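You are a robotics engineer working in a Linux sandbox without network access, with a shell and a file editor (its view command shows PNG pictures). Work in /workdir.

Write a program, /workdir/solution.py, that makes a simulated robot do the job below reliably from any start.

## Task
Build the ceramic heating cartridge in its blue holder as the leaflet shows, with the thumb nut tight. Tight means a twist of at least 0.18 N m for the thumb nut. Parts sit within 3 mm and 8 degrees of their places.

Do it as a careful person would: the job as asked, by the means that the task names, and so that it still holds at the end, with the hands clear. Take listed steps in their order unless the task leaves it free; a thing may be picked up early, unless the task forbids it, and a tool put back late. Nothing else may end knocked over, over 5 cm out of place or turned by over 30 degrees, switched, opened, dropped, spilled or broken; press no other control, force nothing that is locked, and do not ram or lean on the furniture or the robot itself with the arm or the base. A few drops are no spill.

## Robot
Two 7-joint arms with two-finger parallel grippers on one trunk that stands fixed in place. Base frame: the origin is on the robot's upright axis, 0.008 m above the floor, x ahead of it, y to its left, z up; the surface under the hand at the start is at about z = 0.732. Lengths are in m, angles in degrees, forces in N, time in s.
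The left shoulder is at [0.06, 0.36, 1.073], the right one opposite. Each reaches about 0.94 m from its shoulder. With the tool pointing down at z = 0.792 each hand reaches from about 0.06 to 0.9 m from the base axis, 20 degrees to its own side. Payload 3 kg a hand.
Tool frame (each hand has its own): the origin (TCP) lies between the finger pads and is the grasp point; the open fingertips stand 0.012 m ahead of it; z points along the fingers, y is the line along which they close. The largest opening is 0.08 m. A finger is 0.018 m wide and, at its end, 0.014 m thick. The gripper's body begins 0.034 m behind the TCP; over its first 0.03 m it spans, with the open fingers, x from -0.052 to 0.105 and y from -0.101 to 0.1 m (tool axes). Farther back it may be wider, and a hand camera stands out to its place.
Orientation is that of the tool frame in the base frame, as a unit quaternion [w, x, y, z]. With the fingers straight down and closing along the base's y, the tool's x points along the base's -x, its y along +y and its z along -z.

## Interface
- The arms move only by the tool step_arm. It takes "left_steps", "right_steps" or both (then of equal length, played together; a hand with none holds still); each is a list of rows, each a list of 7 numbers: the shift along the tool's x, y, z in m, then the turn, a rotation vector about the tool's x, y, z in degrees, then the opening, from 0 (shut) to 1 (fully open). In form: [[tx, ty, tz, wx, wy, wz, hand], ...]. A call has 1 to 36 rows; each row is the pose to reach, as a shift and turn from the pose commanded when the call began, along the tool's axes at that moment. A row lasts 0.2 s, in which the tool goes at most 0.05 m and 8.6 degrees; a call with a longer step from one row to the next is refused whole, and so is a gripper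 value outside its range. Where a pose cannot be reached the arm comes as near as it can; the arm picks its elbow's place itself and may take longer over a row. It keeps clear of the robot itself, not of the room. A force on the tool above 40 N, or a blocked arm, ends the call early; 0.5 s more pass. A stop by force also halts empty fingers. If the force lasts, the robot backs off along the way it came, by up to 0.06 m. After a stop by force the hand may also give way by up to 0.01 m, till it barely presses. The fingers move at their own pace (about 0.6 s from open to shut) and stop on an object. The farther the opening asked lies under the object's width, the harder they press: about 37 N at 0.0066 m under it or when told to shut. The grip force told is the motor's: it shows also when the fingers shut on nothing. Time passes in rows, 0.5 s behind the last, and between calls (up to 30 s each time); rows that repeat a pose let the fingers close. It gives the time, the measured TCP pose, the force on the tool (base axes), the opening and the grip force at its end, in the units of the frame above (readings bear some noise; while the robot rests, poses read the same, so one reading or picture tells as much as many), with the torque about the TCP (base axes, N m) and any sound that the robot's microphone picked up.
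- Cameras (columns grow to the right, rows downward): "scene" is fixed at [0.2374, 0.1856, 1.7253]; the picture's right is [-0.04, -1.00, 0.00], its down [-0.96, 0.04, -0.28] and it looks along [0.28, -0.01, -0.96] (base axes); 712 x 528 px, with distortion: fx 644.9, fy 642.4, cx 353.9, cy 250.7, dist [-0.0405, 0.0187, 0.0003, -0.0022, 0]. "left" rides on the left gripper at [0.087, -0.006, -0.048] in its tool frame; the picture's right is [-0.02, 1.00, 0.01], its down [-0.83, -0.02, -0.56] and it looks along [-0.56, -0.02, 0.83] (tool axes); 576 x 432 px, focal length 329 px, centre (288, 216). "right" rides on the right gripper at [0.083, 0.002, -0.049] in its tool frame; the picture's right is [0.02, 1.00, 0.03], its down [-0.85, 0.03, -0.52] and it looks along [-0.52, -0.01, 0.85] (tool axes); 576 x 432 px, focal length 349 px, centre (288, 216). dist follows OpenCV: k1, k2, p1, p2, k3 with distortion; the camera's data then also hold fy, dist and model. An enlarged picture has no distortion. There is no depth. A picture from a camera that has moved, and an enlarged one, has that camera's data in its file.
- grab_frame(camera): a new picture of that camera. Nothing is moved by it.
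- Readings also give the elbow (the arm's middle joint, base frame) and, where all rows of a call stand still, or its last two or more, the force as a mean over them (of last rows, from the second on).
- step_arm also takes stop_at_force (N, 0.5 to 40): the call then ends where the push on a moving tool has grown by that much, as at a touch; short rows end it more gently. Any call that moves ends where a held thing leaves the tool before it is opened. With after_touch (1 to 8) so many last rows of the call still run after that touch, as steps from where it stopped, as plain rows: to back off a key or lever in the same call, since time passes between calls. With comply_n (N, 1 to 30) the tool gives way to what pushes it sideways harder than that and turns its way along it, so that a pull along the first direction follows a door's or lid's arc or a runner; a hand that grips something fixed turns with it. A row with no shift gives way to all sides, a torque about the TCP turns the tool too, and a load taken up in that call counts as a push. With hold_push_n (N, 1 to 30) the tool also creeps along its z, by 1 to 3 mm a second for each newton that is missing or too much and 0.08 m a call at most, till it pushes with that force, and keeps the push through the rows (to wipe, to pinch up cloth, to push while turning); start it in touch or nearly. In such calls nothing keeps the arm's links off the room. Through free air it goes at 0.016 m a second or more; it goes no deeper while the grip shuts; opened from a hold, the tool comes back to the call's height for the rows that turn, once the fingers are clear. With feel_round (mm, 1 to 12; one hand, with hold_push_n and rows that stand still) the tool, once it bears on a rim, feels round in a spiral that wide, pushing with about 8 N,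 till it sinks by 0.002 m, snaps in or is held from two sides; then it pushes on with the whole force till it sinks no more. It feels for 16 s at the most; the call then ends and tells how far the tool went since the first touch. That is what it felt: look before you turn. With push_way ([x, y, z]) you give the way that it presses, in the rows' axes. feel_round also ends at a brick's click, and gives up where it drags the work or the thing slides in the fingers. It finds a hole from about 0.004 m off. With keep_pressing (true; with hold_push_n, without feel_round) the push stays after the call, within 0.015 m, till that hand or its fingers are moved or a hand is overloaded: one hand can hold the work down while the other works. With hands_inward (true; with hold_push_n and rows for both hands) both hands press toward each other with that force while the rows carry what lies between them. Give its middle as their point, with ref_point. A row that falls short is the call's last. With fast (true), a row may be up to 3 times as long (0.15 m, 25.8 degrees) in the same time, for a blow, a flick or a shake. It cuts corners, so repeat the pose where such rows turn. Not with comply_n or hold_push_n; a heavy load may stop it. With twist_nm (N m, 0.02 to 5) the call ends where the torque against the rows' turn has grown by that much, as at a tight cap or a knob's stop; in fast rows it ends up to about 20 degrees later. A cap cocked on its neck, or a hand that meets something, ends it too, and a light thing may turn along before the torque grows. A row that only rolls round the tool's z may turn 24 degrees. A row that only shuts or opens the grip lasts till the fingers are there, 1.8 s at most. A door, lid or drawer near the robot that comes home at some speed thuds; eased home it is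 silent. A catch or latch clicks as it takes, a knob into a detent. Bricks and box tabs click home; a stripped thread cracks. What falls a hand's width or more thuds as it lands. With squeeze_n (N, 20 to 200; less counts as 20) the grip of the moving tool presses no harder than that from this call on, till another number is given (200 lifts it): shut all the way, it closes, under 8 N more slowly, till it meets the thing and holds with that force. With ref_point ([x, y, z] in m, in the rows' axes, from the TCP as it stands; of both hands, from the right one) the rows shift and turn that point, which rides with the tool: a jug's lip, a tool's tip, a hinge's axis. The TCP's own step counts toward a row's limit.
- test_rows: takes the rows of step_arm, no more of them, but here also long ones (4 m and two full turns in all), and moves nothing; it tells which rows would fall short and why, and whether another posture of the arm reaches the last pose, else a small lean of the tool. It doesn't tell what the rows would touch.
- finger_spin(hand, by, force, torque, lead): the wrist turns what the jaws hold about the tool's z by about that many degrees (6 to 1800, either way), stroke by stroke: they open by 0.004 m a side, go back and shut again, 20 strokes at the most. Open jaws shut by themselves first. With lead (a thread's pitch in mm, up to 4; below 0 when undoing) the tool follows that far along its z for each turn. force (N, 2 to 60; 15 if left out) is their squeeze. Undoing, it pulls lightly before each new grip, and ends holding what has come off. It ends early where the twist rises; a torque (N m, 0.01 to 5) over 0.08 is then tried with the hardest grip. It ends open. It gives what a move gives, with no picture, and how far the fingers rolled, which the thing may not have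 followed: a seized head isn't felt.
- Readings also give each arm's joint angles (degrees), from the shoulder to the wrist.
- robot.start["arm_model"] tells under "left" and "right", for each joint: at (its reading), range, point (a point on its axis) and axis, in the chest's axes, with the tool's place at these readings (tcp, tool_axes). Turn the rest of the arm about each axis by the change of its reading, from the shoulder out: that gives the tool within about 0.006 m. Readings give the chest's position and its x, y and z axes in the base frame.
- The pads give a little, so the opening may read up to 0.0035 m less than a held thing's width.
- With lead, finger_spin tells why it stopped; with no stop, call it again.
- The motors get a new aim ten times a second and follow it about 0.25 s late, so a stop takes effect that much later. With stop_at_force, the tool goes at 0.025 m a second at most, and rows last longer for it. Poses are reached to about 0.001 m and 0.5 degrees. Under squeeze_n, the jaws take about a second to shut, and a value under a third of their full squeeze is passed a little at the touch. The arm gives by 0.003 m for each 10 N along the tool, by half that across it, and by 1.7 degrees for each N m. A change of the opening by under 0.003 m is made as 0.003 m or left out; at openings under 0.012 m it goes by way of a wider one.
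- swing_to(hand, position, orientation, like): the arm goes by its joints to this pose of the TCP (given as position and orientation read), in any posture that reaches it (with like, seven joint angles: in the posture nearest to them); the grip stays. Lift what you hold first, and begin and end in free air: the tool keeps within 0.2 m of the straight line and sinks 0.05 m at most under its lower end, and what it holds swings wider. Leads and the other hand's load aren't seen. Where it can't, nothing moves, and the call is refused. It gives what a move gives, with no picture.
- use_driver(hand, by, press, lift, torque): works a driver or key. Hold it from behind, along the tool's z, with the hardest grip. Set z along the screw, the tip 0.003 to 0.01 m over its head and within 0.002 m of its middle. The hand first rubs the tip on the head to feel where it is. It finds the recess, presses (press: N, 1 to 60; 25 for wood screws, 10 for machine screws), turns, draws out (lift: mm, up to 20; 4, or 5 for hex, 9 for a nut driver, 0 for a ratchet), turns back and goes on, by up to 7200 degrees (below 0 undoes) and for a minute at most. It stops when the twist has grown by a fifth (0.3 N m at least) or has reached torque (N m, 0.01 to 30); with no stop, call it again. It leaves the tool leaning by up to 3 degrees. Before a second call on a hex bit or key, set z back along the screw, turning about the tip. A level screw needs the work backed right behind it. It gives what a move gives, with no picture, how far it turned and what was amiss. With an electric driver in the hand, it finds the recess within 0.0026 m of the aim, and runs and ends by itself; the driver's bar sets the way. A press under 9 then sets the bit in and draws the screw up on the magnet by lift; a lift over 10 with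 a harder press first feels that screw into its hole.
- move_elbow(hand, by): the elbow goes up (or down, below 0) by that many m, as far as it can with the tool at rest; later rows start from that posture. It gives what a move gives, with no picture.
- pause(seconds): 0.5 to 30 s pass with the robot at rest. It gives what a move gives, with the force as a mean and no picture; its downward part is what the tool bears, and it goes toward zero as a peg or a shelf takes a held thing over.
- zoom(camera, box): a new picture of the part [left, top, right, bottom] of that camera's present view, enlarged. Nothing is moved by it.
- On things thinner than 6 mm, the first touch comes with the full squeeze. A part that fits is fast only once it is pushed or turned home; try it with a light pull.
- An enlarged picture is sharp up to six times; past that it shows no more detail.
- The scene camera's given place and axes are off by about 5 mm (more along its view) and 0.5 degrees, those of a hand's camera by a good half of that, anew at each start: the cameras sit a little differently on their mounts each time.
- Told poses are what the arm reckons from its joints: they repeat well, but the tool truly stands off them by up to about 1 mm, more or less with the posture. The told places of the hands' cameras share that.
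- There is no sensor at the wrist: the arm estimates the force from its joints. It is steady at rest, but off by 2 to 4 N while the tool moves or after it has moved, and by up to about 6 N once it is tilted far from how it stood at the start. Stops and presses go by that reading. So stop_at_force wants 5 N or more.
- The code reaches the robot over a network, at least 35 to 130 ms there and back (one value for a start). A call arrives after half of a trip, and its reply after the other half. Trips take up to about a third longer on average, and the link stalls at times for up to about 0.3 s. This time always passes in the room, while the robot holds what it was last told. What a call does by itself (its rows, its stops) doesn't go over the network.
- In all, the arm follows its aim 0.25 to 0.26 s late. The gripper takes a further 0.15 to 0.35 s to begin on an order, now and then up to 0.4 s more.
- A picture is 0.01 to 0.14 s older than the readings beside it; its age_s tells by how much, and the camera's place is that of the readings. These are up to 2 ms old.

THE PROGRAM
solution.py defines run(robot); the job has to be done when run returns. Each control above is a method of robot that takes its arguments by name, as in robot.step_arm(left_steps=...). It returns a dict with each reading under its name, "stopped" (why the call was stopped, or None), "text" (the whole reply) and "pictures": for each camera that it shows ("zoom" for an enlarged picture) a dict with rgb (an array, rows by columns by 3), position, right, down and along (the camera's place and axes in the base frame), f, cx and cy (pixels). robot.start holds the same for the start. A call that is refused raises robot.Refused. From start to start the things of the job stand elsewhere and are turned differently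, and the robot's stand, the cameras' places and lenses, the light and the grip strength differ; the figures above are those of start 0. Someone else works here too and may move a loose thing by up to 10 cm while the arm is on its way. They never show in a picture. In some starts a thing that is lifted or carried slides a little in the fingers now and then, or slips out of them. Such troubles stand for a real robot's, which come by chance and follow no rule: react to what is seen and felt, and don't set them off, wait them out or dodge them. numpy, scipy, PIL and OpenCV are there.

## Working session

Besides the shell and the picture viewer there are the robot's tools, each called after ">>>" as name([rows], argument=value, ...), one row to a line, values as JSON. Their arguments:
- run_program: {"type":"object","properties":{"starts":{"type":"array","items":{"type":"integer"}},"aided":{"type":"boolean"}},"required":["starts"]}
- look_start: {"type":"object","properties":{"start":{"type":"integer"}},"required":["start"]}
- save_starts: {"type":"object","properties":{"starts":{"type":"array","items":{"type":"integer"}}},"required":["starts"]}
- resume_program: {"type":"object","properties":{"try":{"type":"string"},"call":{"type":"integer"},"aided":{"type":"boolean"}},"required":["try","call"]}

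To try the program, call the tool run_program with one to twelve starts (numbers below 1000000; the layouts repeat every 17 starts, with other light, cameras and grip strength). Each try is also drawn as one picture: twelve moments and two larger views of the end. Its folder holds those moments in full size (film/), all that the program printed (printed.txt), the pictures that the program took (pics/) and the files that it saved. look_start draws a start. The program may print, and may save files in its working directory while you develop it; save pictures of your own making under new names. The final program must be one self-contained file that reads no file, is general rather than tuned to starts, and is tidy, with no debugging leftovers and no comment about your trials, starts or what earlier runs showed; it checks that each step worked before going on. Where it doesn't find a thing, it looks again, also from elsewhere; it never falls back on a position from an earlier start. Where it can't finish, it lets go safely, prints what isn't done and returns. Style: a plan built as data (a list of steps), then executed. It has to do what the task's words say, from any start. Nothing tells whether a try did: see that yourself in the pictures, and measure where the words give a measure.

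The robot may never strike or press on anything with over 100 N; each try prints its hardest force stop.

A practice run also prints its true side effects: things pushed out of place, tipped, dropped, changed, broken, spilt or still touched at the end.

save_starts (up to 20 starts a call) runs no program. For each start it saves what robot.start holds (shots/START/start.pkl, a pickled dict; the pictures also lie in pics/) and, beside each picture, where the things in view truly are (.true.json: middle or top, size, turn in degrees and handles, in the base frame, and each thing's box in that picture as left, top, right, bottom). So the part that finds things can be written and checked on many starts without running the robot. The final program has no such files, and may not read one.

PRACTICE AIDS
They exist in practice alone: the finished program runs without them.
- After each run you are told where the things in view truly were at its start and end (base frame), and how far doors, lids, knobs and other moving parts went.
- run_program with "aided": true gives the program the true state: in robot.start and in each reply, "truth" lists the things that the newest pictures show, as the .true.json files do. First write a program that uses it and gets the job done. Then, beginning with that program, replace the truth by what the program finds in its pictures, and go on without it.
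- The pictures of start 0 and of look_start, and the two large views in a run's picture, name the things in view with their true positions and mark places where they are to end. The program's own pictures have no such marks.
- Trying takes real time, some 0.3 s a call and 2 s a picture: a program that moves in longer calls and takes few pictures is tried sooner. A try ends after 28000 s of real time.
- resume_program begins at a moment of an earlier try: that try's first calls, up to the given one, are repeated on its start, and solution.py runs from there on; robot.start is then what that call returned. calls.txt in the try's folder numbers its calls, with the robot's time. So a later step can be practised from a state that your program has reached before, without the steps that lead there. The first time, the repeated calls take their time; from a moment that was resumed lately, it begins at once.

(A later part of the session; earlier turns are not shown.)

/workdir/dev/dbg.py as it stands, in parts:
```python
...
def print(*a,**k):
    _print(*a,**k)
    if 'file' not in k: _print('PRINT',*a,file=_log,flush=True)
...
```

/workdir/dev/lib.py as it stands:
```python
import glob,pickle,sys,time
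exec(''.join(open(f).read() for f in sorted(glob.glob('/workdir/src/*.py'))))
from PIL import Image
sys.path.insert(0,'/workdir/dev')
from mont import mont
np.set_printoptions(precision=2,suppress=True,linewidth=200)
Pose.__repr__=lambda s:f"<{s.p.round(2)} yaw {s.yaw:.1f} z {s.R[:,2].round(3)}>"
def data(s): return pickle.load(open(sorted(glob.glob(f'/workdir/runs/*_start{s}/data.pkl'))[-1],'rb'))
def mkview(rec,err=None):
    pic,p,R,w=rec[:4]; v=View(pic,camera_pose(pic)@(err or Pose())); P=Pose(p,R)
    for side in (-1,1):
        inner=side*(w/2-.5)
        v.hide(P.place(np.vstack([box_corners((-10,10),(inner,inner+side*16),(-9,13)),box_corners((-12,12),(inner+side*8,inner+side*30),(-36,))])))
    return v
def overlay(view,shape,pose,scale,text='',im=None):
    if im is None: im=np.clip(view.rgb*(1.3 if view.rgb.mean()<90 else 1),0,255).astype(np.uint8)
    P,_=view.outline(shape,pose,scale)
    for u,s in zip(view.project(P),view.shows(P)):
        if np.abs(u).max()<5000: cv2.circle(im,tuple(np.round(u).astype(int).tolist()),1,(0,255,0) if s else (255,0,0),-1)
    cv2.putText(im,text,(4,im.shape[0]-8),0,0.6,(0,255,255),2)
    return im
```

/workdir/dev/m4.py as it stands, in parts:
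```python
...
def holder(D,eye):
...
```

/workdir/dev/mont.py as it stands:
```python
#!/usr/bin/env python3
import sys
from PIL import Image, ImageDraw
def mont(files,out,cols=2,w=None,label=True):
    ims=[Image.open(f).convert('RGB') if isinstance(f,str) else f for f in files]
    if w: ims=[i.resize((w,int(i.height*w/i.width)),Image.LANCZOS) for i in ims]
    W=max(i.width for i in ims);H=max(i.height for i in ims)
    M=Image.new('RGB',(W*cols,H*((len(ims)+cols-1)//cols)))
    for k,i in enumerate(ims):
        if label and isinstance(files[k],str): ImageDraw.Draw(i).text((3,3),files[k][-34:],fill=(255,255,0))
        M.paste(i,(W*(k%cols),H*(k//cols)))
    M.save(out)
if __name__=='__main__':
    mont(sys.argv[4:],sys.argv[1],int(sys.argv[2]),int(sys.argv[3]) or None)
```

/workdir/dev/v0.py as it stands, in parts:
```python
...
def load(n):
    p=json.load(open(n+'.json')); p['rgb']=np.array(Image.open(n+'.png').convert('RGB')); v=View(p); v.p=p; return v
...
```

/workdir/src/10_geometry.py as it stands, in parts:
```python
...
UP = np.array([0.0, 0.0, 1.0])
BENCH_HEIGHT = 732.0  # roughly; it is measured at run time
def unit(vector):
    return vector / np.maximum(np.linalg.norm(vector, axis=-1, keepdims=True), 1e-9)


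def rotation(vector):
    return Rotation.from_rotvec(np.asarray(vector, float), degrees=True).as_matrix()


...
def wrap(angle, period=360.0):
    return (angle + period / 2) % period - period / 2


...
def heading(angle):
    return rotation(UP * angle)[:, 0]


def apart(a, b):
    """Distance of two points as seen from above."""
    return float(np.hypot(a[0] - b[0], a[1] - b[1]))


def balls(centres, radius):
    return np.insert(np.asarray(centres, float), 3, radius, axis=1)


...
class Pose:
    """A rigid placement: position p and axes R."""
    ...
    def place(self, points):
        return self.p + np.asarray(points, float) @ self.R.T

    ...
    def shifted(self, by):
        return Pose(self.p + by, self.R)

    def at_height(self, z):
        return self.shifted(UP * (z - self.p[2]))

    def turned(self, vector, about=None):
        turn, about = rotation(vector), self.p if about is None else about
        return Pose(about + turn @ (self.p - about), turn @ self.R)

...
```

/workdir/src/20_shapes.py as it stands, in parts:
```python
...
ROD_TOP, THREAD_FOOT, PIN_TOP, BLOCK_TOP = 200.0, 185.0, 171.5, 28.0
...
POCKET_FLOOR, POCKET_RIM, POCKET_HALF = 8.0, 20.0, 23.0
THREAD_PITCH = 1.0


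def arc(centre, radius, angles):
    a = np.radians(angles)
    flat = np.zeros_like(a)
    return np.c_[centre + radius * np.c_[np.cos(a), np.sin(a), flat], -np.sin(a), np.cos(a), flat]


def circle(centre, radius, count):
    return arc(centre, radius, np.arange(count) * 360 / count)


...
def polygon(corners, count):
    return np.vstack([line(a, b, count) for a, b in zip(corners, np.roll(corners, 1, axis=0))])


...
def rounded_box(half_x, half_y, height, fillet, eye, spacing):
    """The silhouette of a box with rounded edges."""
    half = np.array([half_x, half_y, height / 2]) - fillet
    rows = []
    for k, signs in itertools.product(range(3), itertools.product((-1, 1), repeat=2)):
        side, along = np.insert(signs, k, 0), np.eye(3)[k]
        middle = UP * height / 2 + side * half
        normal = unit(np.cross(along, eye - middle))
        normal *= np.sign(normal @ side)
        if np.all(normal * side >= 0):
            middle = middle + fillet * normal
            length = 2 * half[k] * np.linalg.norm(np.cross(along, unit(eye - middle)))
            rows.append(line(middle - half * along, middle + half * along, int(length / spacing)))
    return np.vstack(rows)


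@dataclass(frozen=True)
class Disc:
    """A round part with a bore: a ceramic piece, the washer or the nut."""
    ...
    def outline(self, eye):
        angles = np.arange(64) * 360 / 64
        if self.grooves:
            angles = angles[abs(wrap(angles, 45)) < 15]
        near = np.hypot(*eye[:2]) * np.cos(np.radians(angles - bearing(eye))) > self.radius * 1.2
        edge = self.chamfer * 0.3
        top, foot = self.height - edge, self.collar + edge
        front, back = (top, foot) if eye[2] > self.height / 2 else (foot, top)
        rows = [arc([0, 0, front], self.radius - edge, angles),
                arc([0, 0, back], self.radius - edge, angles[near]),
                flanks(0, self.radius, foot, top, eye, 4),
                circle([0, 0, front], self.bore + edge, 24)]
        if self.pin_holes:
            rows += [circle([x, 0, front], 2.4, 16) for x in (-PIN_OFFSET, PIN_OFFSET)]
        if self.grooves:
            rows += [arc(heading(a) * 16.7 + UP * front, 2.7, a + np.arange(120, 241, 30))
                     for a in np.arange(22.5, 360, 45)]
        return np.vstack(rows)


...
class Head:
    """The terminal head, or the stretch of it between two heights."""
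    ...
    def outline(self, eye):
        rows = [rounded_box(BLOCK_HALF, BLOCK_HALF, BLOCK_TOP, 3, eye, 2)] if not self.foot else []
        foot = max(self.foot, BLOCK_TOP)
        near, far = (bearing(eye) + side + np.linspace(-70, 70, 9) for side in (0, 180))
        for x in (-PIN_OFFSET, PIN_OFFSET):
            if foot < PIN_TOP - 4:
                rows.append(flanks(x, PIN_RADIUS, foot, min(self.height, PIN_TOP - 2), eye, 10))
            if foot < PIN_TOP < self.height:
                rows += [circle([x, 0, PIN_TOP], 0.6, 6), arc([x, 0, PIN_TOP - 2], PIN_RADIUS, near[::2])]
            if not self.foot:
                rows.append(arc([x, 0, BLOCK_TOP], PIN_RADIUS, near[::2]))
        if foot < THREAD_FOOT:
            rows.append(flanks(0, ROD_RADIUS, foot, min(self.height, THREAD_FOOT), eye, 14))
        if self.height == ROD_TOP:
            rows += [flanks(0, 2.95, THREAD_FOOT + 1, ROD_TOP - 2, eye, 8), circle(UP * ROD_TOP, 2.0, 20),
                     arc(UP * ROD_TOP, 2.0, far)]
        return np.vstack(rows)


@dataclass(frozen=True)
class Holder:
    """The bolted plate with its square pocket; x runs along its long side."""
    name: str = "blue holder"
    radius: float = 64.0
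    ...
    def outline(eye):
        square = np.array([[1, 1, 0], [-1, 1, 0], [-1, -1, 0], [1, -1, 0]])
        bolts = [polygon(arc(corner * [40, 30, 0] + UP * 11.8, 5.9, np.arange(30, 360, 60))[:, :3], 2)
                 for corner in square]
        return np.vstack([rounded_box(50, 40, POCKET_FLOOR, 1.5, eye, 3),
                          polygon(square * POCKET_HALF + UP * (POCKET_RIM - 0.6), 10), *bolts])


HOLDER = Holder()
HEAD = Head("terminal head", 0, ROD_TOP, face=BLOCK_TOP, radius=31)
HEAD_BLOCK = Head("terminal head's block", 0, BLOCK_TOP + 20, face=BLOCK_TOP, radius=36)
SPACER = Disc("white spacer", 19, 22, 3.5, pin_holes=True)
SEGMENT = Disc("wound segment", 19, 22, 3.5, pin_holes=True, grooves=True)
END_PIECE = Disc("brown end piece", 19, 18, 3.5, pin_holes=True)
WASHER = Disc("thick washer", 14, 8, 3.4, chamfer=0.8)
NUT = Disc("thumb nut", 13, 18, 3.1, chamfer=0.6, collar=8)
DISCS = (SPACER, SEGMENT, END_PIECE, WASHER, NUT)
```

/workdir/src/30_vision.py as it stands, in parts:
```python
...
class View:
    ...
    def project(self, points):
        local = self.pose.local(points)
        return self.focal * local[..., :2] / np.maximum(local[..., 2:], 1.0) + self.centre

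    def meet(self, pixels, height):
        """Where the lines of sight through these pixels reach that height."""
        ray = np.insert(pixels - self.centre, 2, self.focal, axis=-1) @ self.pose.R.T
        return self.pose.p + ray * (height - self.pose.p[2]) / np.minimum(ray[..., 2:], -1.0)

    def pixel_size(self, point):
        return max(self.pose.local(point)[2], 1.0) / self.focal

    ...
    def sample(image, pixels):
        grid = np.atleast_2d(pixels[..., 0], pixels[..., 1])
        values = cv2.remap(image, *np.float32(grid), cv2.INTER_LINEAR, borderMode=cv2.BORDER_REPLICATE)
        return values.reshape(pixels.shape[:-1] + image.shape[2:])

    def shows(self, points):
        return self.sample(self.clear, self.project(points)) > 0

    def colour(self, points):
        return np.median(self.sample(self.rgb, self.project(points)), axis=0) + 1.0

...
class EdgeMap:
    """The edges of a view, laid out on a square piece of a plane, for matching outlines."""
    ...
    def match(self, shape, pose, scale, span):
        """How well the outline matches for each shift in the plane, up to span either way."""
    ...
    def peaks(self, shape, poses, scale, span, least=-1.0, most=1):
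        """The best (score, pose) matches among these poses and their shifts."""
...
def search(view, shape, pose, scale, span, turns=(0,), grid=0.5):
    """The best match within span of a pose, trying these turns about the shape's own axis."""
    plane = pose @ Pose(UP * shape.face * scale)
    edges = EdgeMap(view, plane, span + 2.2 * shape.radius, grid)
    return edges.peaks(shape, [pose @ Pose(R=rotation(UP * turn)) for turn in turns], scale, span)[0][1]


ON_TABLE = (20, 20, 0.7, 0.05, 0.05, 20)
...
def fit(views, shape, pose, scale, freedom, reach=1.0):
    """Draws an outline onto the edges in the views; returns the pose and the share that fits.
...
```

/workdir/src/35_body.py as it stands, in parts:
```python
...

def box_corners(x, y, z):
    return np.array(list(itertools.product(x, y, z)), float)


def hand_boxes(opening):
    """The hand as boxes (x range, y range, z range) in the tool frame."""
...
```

View /tmp/m.png

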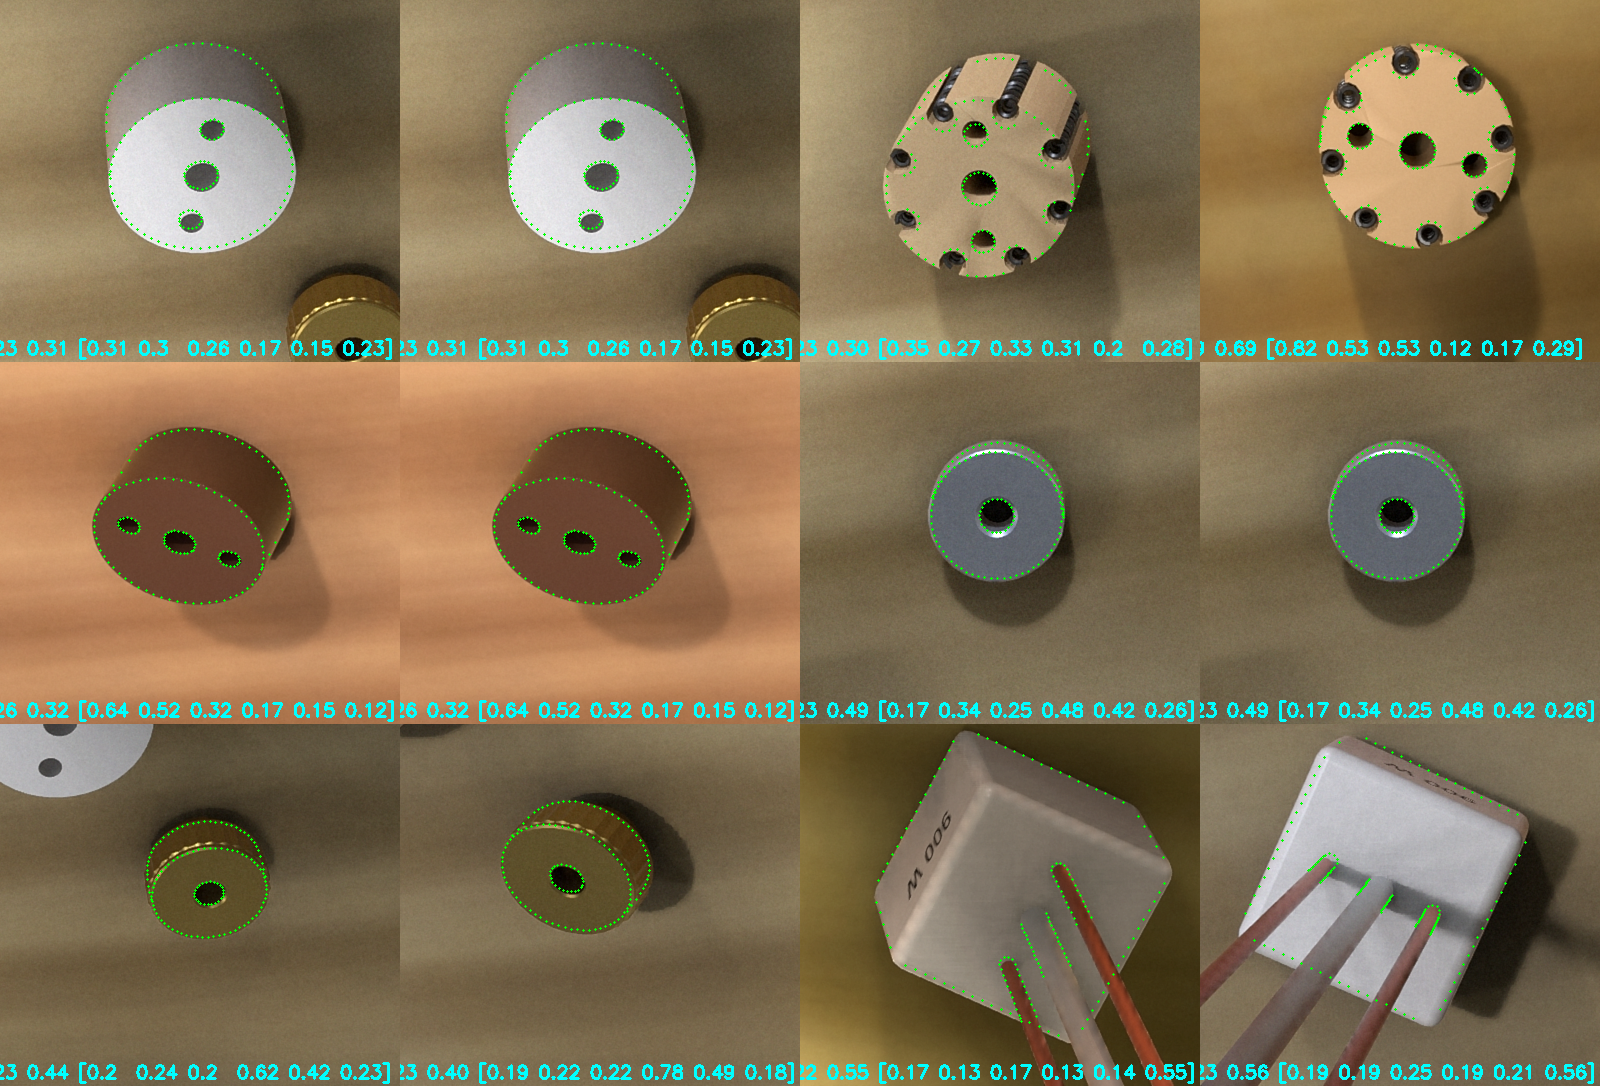

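```bash
cd /workdir && cat > src/32_finding.py <<'EOF'


# ---------------------------------------------------------------- finding things

def blueness(view):
    tone = np.log(cv2.GaussianBlur(np.float32(view.rgb), (0, 0), 1.5) + 4)
    return tone[..., 2] - tone[..., 0]


def find_holder(view):
    """The holder's rough pose and the kit's rough scale, or None."""
    blue = blueness(view)
    blue = (blue > max(np.median(blue) + 0.5, 0.1)) & (view.clear > 0)
    _, _, stats, middles = cv2.connectedComponentsWithStats(np.uint8(blue))
    matches = []
    for area, middle in zip(stats[1:, cv2.CC_STAT_AREA], middles[1:]):
        spot = view.meet(middle, BENCH_HEIGHT + POCKET_FLOOR)
        if 2500 < area * view.pixel_size(spot) ** 2 < 16000:
            edges = EdgeMap(view, Pose(spot), 120, 2.0)
            poses = [Pose(spot - UP * POCKET_FLOOR, rotation(UP * yaw)) for yaw in range(0, 180, 4)]
            matches += [(*edges.peaks(HOLDER, poses, scale, 36)[0], scale) for scale in np.arange(0.87, 1.18, 0.03)]
    score, pose, scale = max(matches, key=lambda match: match[0], default=(0, None, 1))
    return (pose, scale) if score > 0.42 else None


def find_bench_edge(views, origin, outward):
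    """How far the bench's top runs on from a point that way, or None."""
    distances = np.arange(120, 520, 2.0)
    points = origin + distances[:, None, None] * outward + np.outer(np.arange(-240, 160, 4), np.cross(outward, UP))
    steps = []
    for view in views:
        field = np.where(view.shows(points)[..., None], view.sample(view.field, view.project(points)), np.nan)
        steps.append(field[4:] - field[:-4])
    steps = np.ma.masked_invalid(np.hstack(steps))
    strength = np.linalg.norm(np.ma.median(steps, axis=1).filled(0), axis=1) * (steps[..., 0].count(axis=1) > 50)
    first = np.argmax(strength > 0.6 * strength.max())
    return distances[first + 2 + np.argmax(strength[first:first + 5])] if strength.max() > 0.15 else None


def find_fixtures(views, bench):
    """Balls (x, y, z, radius) over the leaflet and the blue-footed equipment beside it.

    A place counts as covered if no view shows wood there. The leaflet leans back from its foot;
    the equipment rises straight up and reaches on behind its blue parts.
    """
    cell = 4
    back, aside = np.mgrid[-160:400:cell, -700:400:cell]
    points = bench.holder.p - back[..., None] * bench.front + aside[..., None] * bench.left
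    tone = np.min([np.where(view.shows(points), view.sample(blueness(view), view.project(points)), np.inf)
                   for view in views], axis=0)
    away = np.hypot(back, aside)
    wood, blue = np.median(tone[(away > 80) & (away < 160)]), np.median(tone[away < 35])
    inside = np.isfinite(tone) & (away > 80) & (aside < bench.left_edge - 8)

    def patches(mask, size):
        kernel = cv2.getStructuringElement(cv2.MORPH_ELLIPSE, (size // cell | 1,) * 2)
        solid = cv2.morphologyEx(np.uint8(mask), cv2.MORPH_OPEN, kernel)
        return mask & (cv2.dilate(solid, np.ones((7, 7), np.uint8)) > 0)

    equipment = patches(inside & (tone > max(0.15, 0.25 * wood + 0.75 * blue)), 16)
    paper = patches(inside & (tone > max(0.6 * wood, wood + 0.18)) & ~equipment, 70)
    equipment &= cv2.blur(np.float32(paper), (35, 35)) < 0.25
    foot = np.where(paper, back, np.inf).min(axis=0)
    height = np.clip((back - foot) * LEAFLET_SLOPE, -1, 1e3)
    coarse = (back % 24 == 0) & (aside % 24 == 0)
    sheet = (height >= 0) & (height < LEAFLET_TOP) & (coarse | (height < 90) & (back % 8 == 0) & (aside % 12 == 0))
    feet = points[equipment & (back % 12 == 0) & (aside % 12 == 0)]
    feet = np.vstack([feet + unit(feet - bench.holder.p) * behind for behind in (15, 60, 105)])
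    feet = feet[np.unique(feet // 24, axis=0, return_index=True)[1]]
    return np.vstack([balls(points[sheet] + np.outer(height[sheet], UP), 4 + height[sheet] / 16),
                      *(balls(feet + UP * level, 30) for level in (25, 75, 125))])


def spot_things(view, bench):
    """The places on the bench where a view seems to show a part."""
    tile, spots = 120, []
    for corner in itertools.product(range(-4, 5), repeat=2):
        middle = Pose(view.pose.p + np.append(corner, 0) * tile).at_height(bench.height)
        if view.shows(middle.place(circle(UP * 15, tile / 2, 8)[:, :3])).any() and np.hypot(*corner) < 4.2:
            for shape, turns in ((SPACER, (0, 45, 90, 135)), (WASHER, (0,)), (NUT, (0,)),
                                 (HEAD_BLOCK, range(0, 90, 9))):
                edges = EdgeMap(view, middle.shifted(UP * shape.face * bench.scale), tile / 2 + 60, 1.2)
                poses = [middle.turned(UP * turn) for turn in turns]
                spots += edges.peaks(shape, poses, bench.scale, tile / 2 + 2, least=0.27, most=5)
    places = []
    for _, pose in sorted(spots, key=lambda spot: -spot[0]):
        if bench.has_room_at(pose.p) and all(apart(pose.p, place) > 24 for place in places):
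            places.append(pose.p)
    return places


def recognise(view, place, scale, span=14):
    """The shape and pose of the part that stands near a place, or None."""
    found = []
    for shape in (SPACER, END_PIECE, WASHER, NUT, HEAD_BLOCK):
        turns = (0,) if shape in (WASHER, NUT) else range(0, 180, 6)
        pose = search(view, shape, Pose(place), scale, span, turns, grid=0.7)
        found.append((*fit([view], shape, pose, scale, ON_TABLE, 1.5), shape))
    pose, support, shape = max(found, key=lambda entry: entry[1])
    if support < 0.5:
        return None
    if shape is HEAD_BLOCK:
        return HEAD, pose

    def tone(height, radius, angles=np.arange(0, 360, 10)):
        return np.log(view.colour(pose.place(arc(UP * height, radius, angles)[:, :3] * scale)) + 8)

    (red, green, blue), wood = tone(shape.face, 7.5), tone(0, shape.radius + 16)
    if not shape.pin_holes:
        kind = NUT if green - blue > 0.25 else WASHER
    elif green - tone(shape.face, 16.5, np.arange(22.5, 360, 45))[1] > 0.35:
        kind = SEGMENT
    else:
        kind = END_PIECE if red - blue - 0.7 * (green - wood[1]) > 0.25 else SPACER
    return kind, next(entry[0] for entry in found if entry[2] is (SPACER if kind is SEGMENT else kind))
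EOF
python3 - <<'EOF'
def sub(f,a,b):
    s=open(f).read(); assert a in s,(f,a); open(f,'w').write(s.replace(a,b,1))
f='/workdir/src/20_shapes.py'
sub(f,'''        if self.grooves:
            rows += [arc(heading(a) * 16.7 + UP * front, 2.7, a + np.arange(120, 241, 30))
                     for a in np.arange(22.5, 360, 45)]
        return np.vstack(rows)
''','''        return np.vstack(rows)

    def bulk(self):
        return balls(np.vstack([circle(UP * (self.height - 4), self.radius - 3.5, 12)[:, :3], UP * (self.height - 4)]), 4)
''')
sub(f,'''                     arc(UP * ROD_TOP, 2.0, far)]
        return np.vstack(rows)
''','''                     arc(UP * ROD_TOP, 2.0, far)]
        return np.vstack(rows)

    @staticmethod
    def bulk():
        block = box_corners((-16, 0, 16), (-16, 0, 16), (BLOCK_TOP - 7,))
        return np.vstack([balls(block, 9), balls(np.outer(np.linspace(BLOCK_TOP, ROD_TOP - 14, 12), UP), 22)])
''')
sub(f,'''(POCKET_RIM - 0.6), 10), *bolts])
''','''(POCKET_RIM - 0.6), 10), *bolts])

    @staticmethod
    def bulk():
        return balls(np.vstack([polygon(SQUARE * [45, 35, 0] + UP * 7, 9), polygon(SQUARE * 25 + UP * 16, 6)])[:, :3], 6)
''')
sub(f,'''        square = np.array([[1, 1, 0], [-1, 1, 0], [-1, -1, 0], [1, -1, 0]])
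''','')
sub(f,'for corner in square]','for corner in SQUARE]')
sub(f,'polygon(square * POCKET_HALF','polygon(SQUARE * POCKET_HALF')
sub(f,'THREAD_PITCH = 1.0\n','''THREAD_PITCH = 1.0
LEAFLET_SLOPE, LEAFLET_TOP = 1.45, 300.0
SQUARE = np.array([[1, 1, 0], [-1, 1, 0], [-1, -1, 0], [1, -1, 0]])
''')
sub(f,'DISCS = (SPACER, SEGMENT, END_PIECE, WASHER, NUT)','KINDS = (HEAD, SEGMENT, END_PIECE, SPACER, NUT, WASHER)  # glare washes colour out, so coloured kinds go first')
sub(f,'SPACER = Disc(','ROD_TIP = Head("rod\'s tip", 150, ROD_TOP, face=ROD_TOP, radius=20)\nSPACER = Disc(')
sub('/workdir/src/35_body.py','''def box_corners(x, y, z):
    return np.array(list(itertools.product(x, y, z)), float)


''','')
sub('/workdir/src/10_geometry.py','def balls(','''def box_corners(x, y, z):
    return np.array(list(itertools.product(x, y, z)), float)


def balls(''')
EOF
cat > src/45_bench.py <<'EOF'


# ---------------------------------------------------------------- what is known of the bench

class Thing:
    """A loose part: where it was last seen, and what each look took it for."""

    def __init__(self, shape, pose):
        self.pose, self.votes = pose, [shape]

    @property
    def shape(self):
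        return max(KINDS, key=self.votes.count)


class Bench:
    """The bench with the holder, the loose parts and what has been built so far."""

    def __init__(self):
        self.height, self.scale = BENCH_HEIGHT, 1.0
        self.holder = self.head = self.left_edge = self.front_edge = None
        self.fixtures = np.empty((0, 4))
        self.loose, self.stack = [], []

    @property
    def left(self):
        return heading(90 + wrap(self.holder.yaw - 90, 180))

    @property
    def front(self):
        return np.cross(UP, self.left)

    @property
    def travel_height(self):
        """The height at which a hand with a part in it passes over the rod."""
        return self.height + (POCKET_FLOOR + ROD_TOP + SPACER.height) * self.scale + 28

    @property
    def stack_top(self):
        """The height of the stack over the head's underside."""
        return (BLOCK_TOP + sum(shape.height for shape in self.stack)) * self.scale

    def from_edges(self, points):
        if self.left_edge is None:
            return np.full(np.shape(points)[:-1], 1000.0)
        offset = points - self.holder.p
        return np.minimum(self.left_edge - offset @ self.left, self.front_edge - offset @ self.front)

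    def from_wall(self, points):
        """The wall stands a finger's breadth beyond the bench's left edge."""
        if self.left_edge is None:
            return np.full(np.shape(points)[:-1], 1000.0)
        return self.left_edge + 8 - (points - self.holder.p) @ self.left

    def has_room_at(self, place):
        under = np.hypot(*(self.fixtures[:, :2] - place[:2]).T) < 18
        return self.from_edges(place) > 0 and not np.any(self.fixtures[under, 2] > self.height + 60)

    def bulk(self, shape, pose):
        own = shape.bulk() * self.scale
        return balls(pose.place(own[:, :3]), own[:, 3])

    def obstacles(self, but=None, rod=True):
        """Balls (x, y, z, radius) over everything on the bench."""
        placed = [(thing.shape, thing.pose) for thing in self.loose if thing is not but]
        placed += [(HOLDER, self.holder), (HEAD, self.head if rod else None)]
        return np.vstack([self.fixtures, *(self.bulk(shape, pose) for shape, pose in placed if pose)])

    def thing_at(self, place, within):
        return next((thing for thing in self.loose if apart(thing.pose.p, place) < within), None)

    def note(self, shape, pose):
        thing = self.thing_at(pose.p, 20)
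        if thing:
            thing.pose = pose
            thing.votes.append(shape)
        else:
            self.loose.append(Thing(shape, pose))
EOF
cat > /tmp/a.py <<'EOF'
exec(open('/workdir/dev/lib.py').read())
cv2.setNumThreads(1)
from multiprocessing import Pool
OUT=pickle.load(open('/tmp/out.pkl','rb'))
def job(s):
    D=data(s); V=[mkview(r) for r in D['wide']]
    B=Bench(); B.holder=Pose(*OUT[s][:2]); B.scale=OUT[s][2]; B.height=Z=B.holder.p[2]
    t0=time.time(); hs=[find_holder(v) for v in V[::2]]; t1=time.time()
    hs=[None if h is None else int(apart(h[0].p,B.holder.p)) for h in hs]
    e=find_bench_edge(V,B.holder.p,B.left),find_bench_edge(V,B.holder.p,B.front); B.left_edge,B.front_edge=348,298
    B.fixtures=F=find_fixtures(V,B); t2=time.time()
    T=[t for t in D['truth'] if t['name'].split()[0] in('white','wound','brown','thick','thumb','terminal')]; miss=[];fp=0;n=0
    for v in V[::2]:
        P=spot_things(v,B)
        for t in T:
            c=np.array(t['centre'])*1e3; c[2]=Z+15
            if v.shows(circle(c,28,12)[:,:3]).all():
                n+=1
                if not any(apart(p,c)<22 for p in P): miss.append((t['name'],int(apart(c,v.pose.p))))
        fp+=sum(all(apart(p,np.array(t['centre'])*1e3)>22 for t in T) for p in P)
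    print(s,hs,e,len(F),n,'miss',miss,'fp',fp,np.diff([t0,t1,t2,time.time()]),flush=True)
    x,y=np.meshgrid(np.arange(1150,400,-3.),np.arange(800,-700,-3.),indexing='ij'); P=np.dstack([x,y,0*x+Z])
    acc=np.zeros(x.shape+(3,),np.uint8)
    for v in V[7:]+V[:1]+V[6:7]+V[3:4]: m=v.shows(P); acc[m]=v.sample(v.rgb,v.project(P))[m]
    px=lambda p:(int((800-p[1])/3),int((1150-p[0])/3))
    for f in F: cv2.circle(acc,px(f),1,(int(f[2]-Z),255-int(f[2]-Z),255*int(f[3]>26)),-1)
    for t in D['truth']:
        if 'leaflet' in t['name'] or t['name'] in('copper short element','small boiler'):
            c=Pose(np.array(t['centre'])*1e3,rotation(UP*t['yaw'])).place(np.array([[1,1,0],[1,-1,0],[-1,-1,0],[-1,1,0]])*np.array(t['size'])*500)
            cv2.polylines(acc,[np.array([px(p) for p in c])],True,(255,255,0))
    return Image.fromarray(acc)
with Pool(2) as P: ims=P.map(job,range(10,27))
mont(ims[:16],'/tmp/m.png',4)
EOF
OMP_NUM_THREADS=1 OPENBLAS_NUM_THREADS=1 python3 /tmp/a.py
```

```text
10 [None, 1, 8, None, 8, 9] (np.float64(346.0), np.float64(300.0)) 496 29 miss [('wound segment', 213), ('wound segment', 173), ('wound segment', 327), ('wound segment', 294), ('wound segment', 301)] fp 40 [16.5   0.11  9.68]
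13 [6, 4, 10, None, 10, 7] (np.float64(350.0), np.float64(298.0)) 634 24 miss [('wound segment', 171), ('wound segment', 307), ('wound segment', 265), ('wound segment', 181)] fp 56 [16.62  0.11  9.71]
14 [6, 3, 6, None, 6, 5] (np.float64(348.0), np.float64(300.0)) 554 37 miss [('wound segment', 258), ('wound segment', 132), ('wound segment', 169), ('wound segment', 225), ('wound segment', 151)] fp 47 [14.75  0.12  9.7 ]
11 [3, 4, None, None, 8, 4] (np.float64(348.0), np.float64(300.0)) 544 30 miss [('wound segment', 247), ('wound segment', 257), ('wound segment', 207), ('wound segment', 371), ('wound segment', 229), ('wound segment', 229), ('wound segment', 285), ('wound segment', 85), ('wound segment', 270)] fp 52 [22.16  0.11 10.53]
15 [6, 3, None, None, 9, 7] (np.float64(348.0), np.float64(298.0)) 569 25 miss [('wound segment', 195), ('wound segment', 236), ('wound segment', 167), ('wound segment', 275), ('wound segment', 197), ('wound segment', 189), ('wound segment', 219), ('wound segment', 122)] fp 46 [21.12  0.11  9.38]
12 [None, None, None, None, 3, 4] (np.float64(348.0), None) 586 21 miss [('wound segment', 90)] fp 39 [21.83  0.11  9.29]
16 [0, 0, 0, 1, 0, 2] (np.float64(350.0), np.float64(302.0)) 361 33 miss [('wound segment', 211), ('wound segment', 136), ('wound segment', 161), ('wound segment', 309)] fp 55 [10.89  0.11  9.48]
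19 [2, 0, 0, 0, 3, 1] (np.float64(348.0), np.float64(298.0)) 639 34 miss [('wound segment', 201), ('wound segment', 81), ('wound segment', 299), ('wound segment', 85), ('wound segment', 228), ('wound segment', 98), ('wound segment', 96), ('wound segment', 205), ('wound segment', 222)] fp 39 [15.99  0.12 11.04]
17 [None, 328, None, None, 1, 1] (np.float64(348.0), None) 612 36 miss [('wound segment', 168), ('wound segment', 163), ('wound segment', 271), ('wound segment', 210), ('wound segment', 311), ('wound segment', 260), ('wound segment', 185), ('wound segment', 226), ('wound segment', 179)] fp 42 [15.69  0.13 10.13]
20 [10, 6, 10, 14, 9, 11] (np.float64(348.0), np.float64(298.0)) 487 37 miss [('wound segment', 330), ('wound segment', 408), ('wound segment', 256), ('wound segment', 314), ('wound segment', 125), ('wound segment', 248), ('wound segment', 266), ('wound segment', 121), ('wound segment', 310), ('wound segment', 285), ('wound segment', 142)] fp 43 [12.97  0.12 10.68]
18 [1, 5, None, None, 7, 3] (None, np.float64(298.0)) 681 26 miss [('wound segment', 155), ('wound segment', 140), ('wound segment', 195), ('wound segment', 205), ('wound segment', 146)] fp 34 [19.1   0.12  8.45]
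21 [2, 0, 1, 0, 2, 2] (np.float64(348.0), np.float64(300.0)) 552 35 miss [('wound segment', 207), ('wound segment', 83), ('wound segment', 309), ('wound segment', 143), ('wound segment', 465), ('wound segment', 174), ('wound segment', 227), ('wound segment', 100)] fp 54 [18.8   0.12 11.63]
22 [6, 7, 12, None, 15, 11] (np.float64(350.0), np.float64(296.0)) 596 34 miss [('wound segment', 190)] fp 63 [21.55  0.13 11.38]
25 [2, 2, 4, 5, 5, 2] (np.float64(348.0), np.float64(302.0)) 538 38 miss [('wound segment', 125), ('wound segment', 255), ('wound segment', 347), ('wound segment', 95), ('wound segment', 285), ('wound segment', 321), ('wound segment', 236), ('wound segment', 327), ('wound segment', 230), ('wound segment', 365), ('wound segment', 256)] fp 49 [16.06  0.13 10.45]
23 [5, 2, 7, None, 11, 10] (np.float64(350.0), np.float64(298.0)) 528 28 miss [('wound segment', 315), ('wound segment', 182), ('wound segment', 150), ('wound segment', 199)] fp 42 [17.25  0.12 11.8 ]
26 [3, 4, 11, None, 10, 7] (np.float64(348.0), np.float64(298.0)) 579 31 miss [('wound segment', 355), ('wound segment', 151), ('wound segment', 270), ('wound segment', 255), ('wound segment', 169), ('wound segment', 174), ('terminal head', 181)] fp 60 [24.61  0.13 12.41]
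24 [9, 6, 6, 8, 8, 11] (np.float64(346.0), np.float64(300.0)) 557 33 miss [('wound segment', 281), ('wound segment', 306), ('wound segment', 275), ('wound segment', 230), ('wound segment', 303), ('wound segment', 178), ('wound segment', 355), ('wound segment', 167), ('wound segment', 195)] fp 35 [22.41  0.13 11.68]
```

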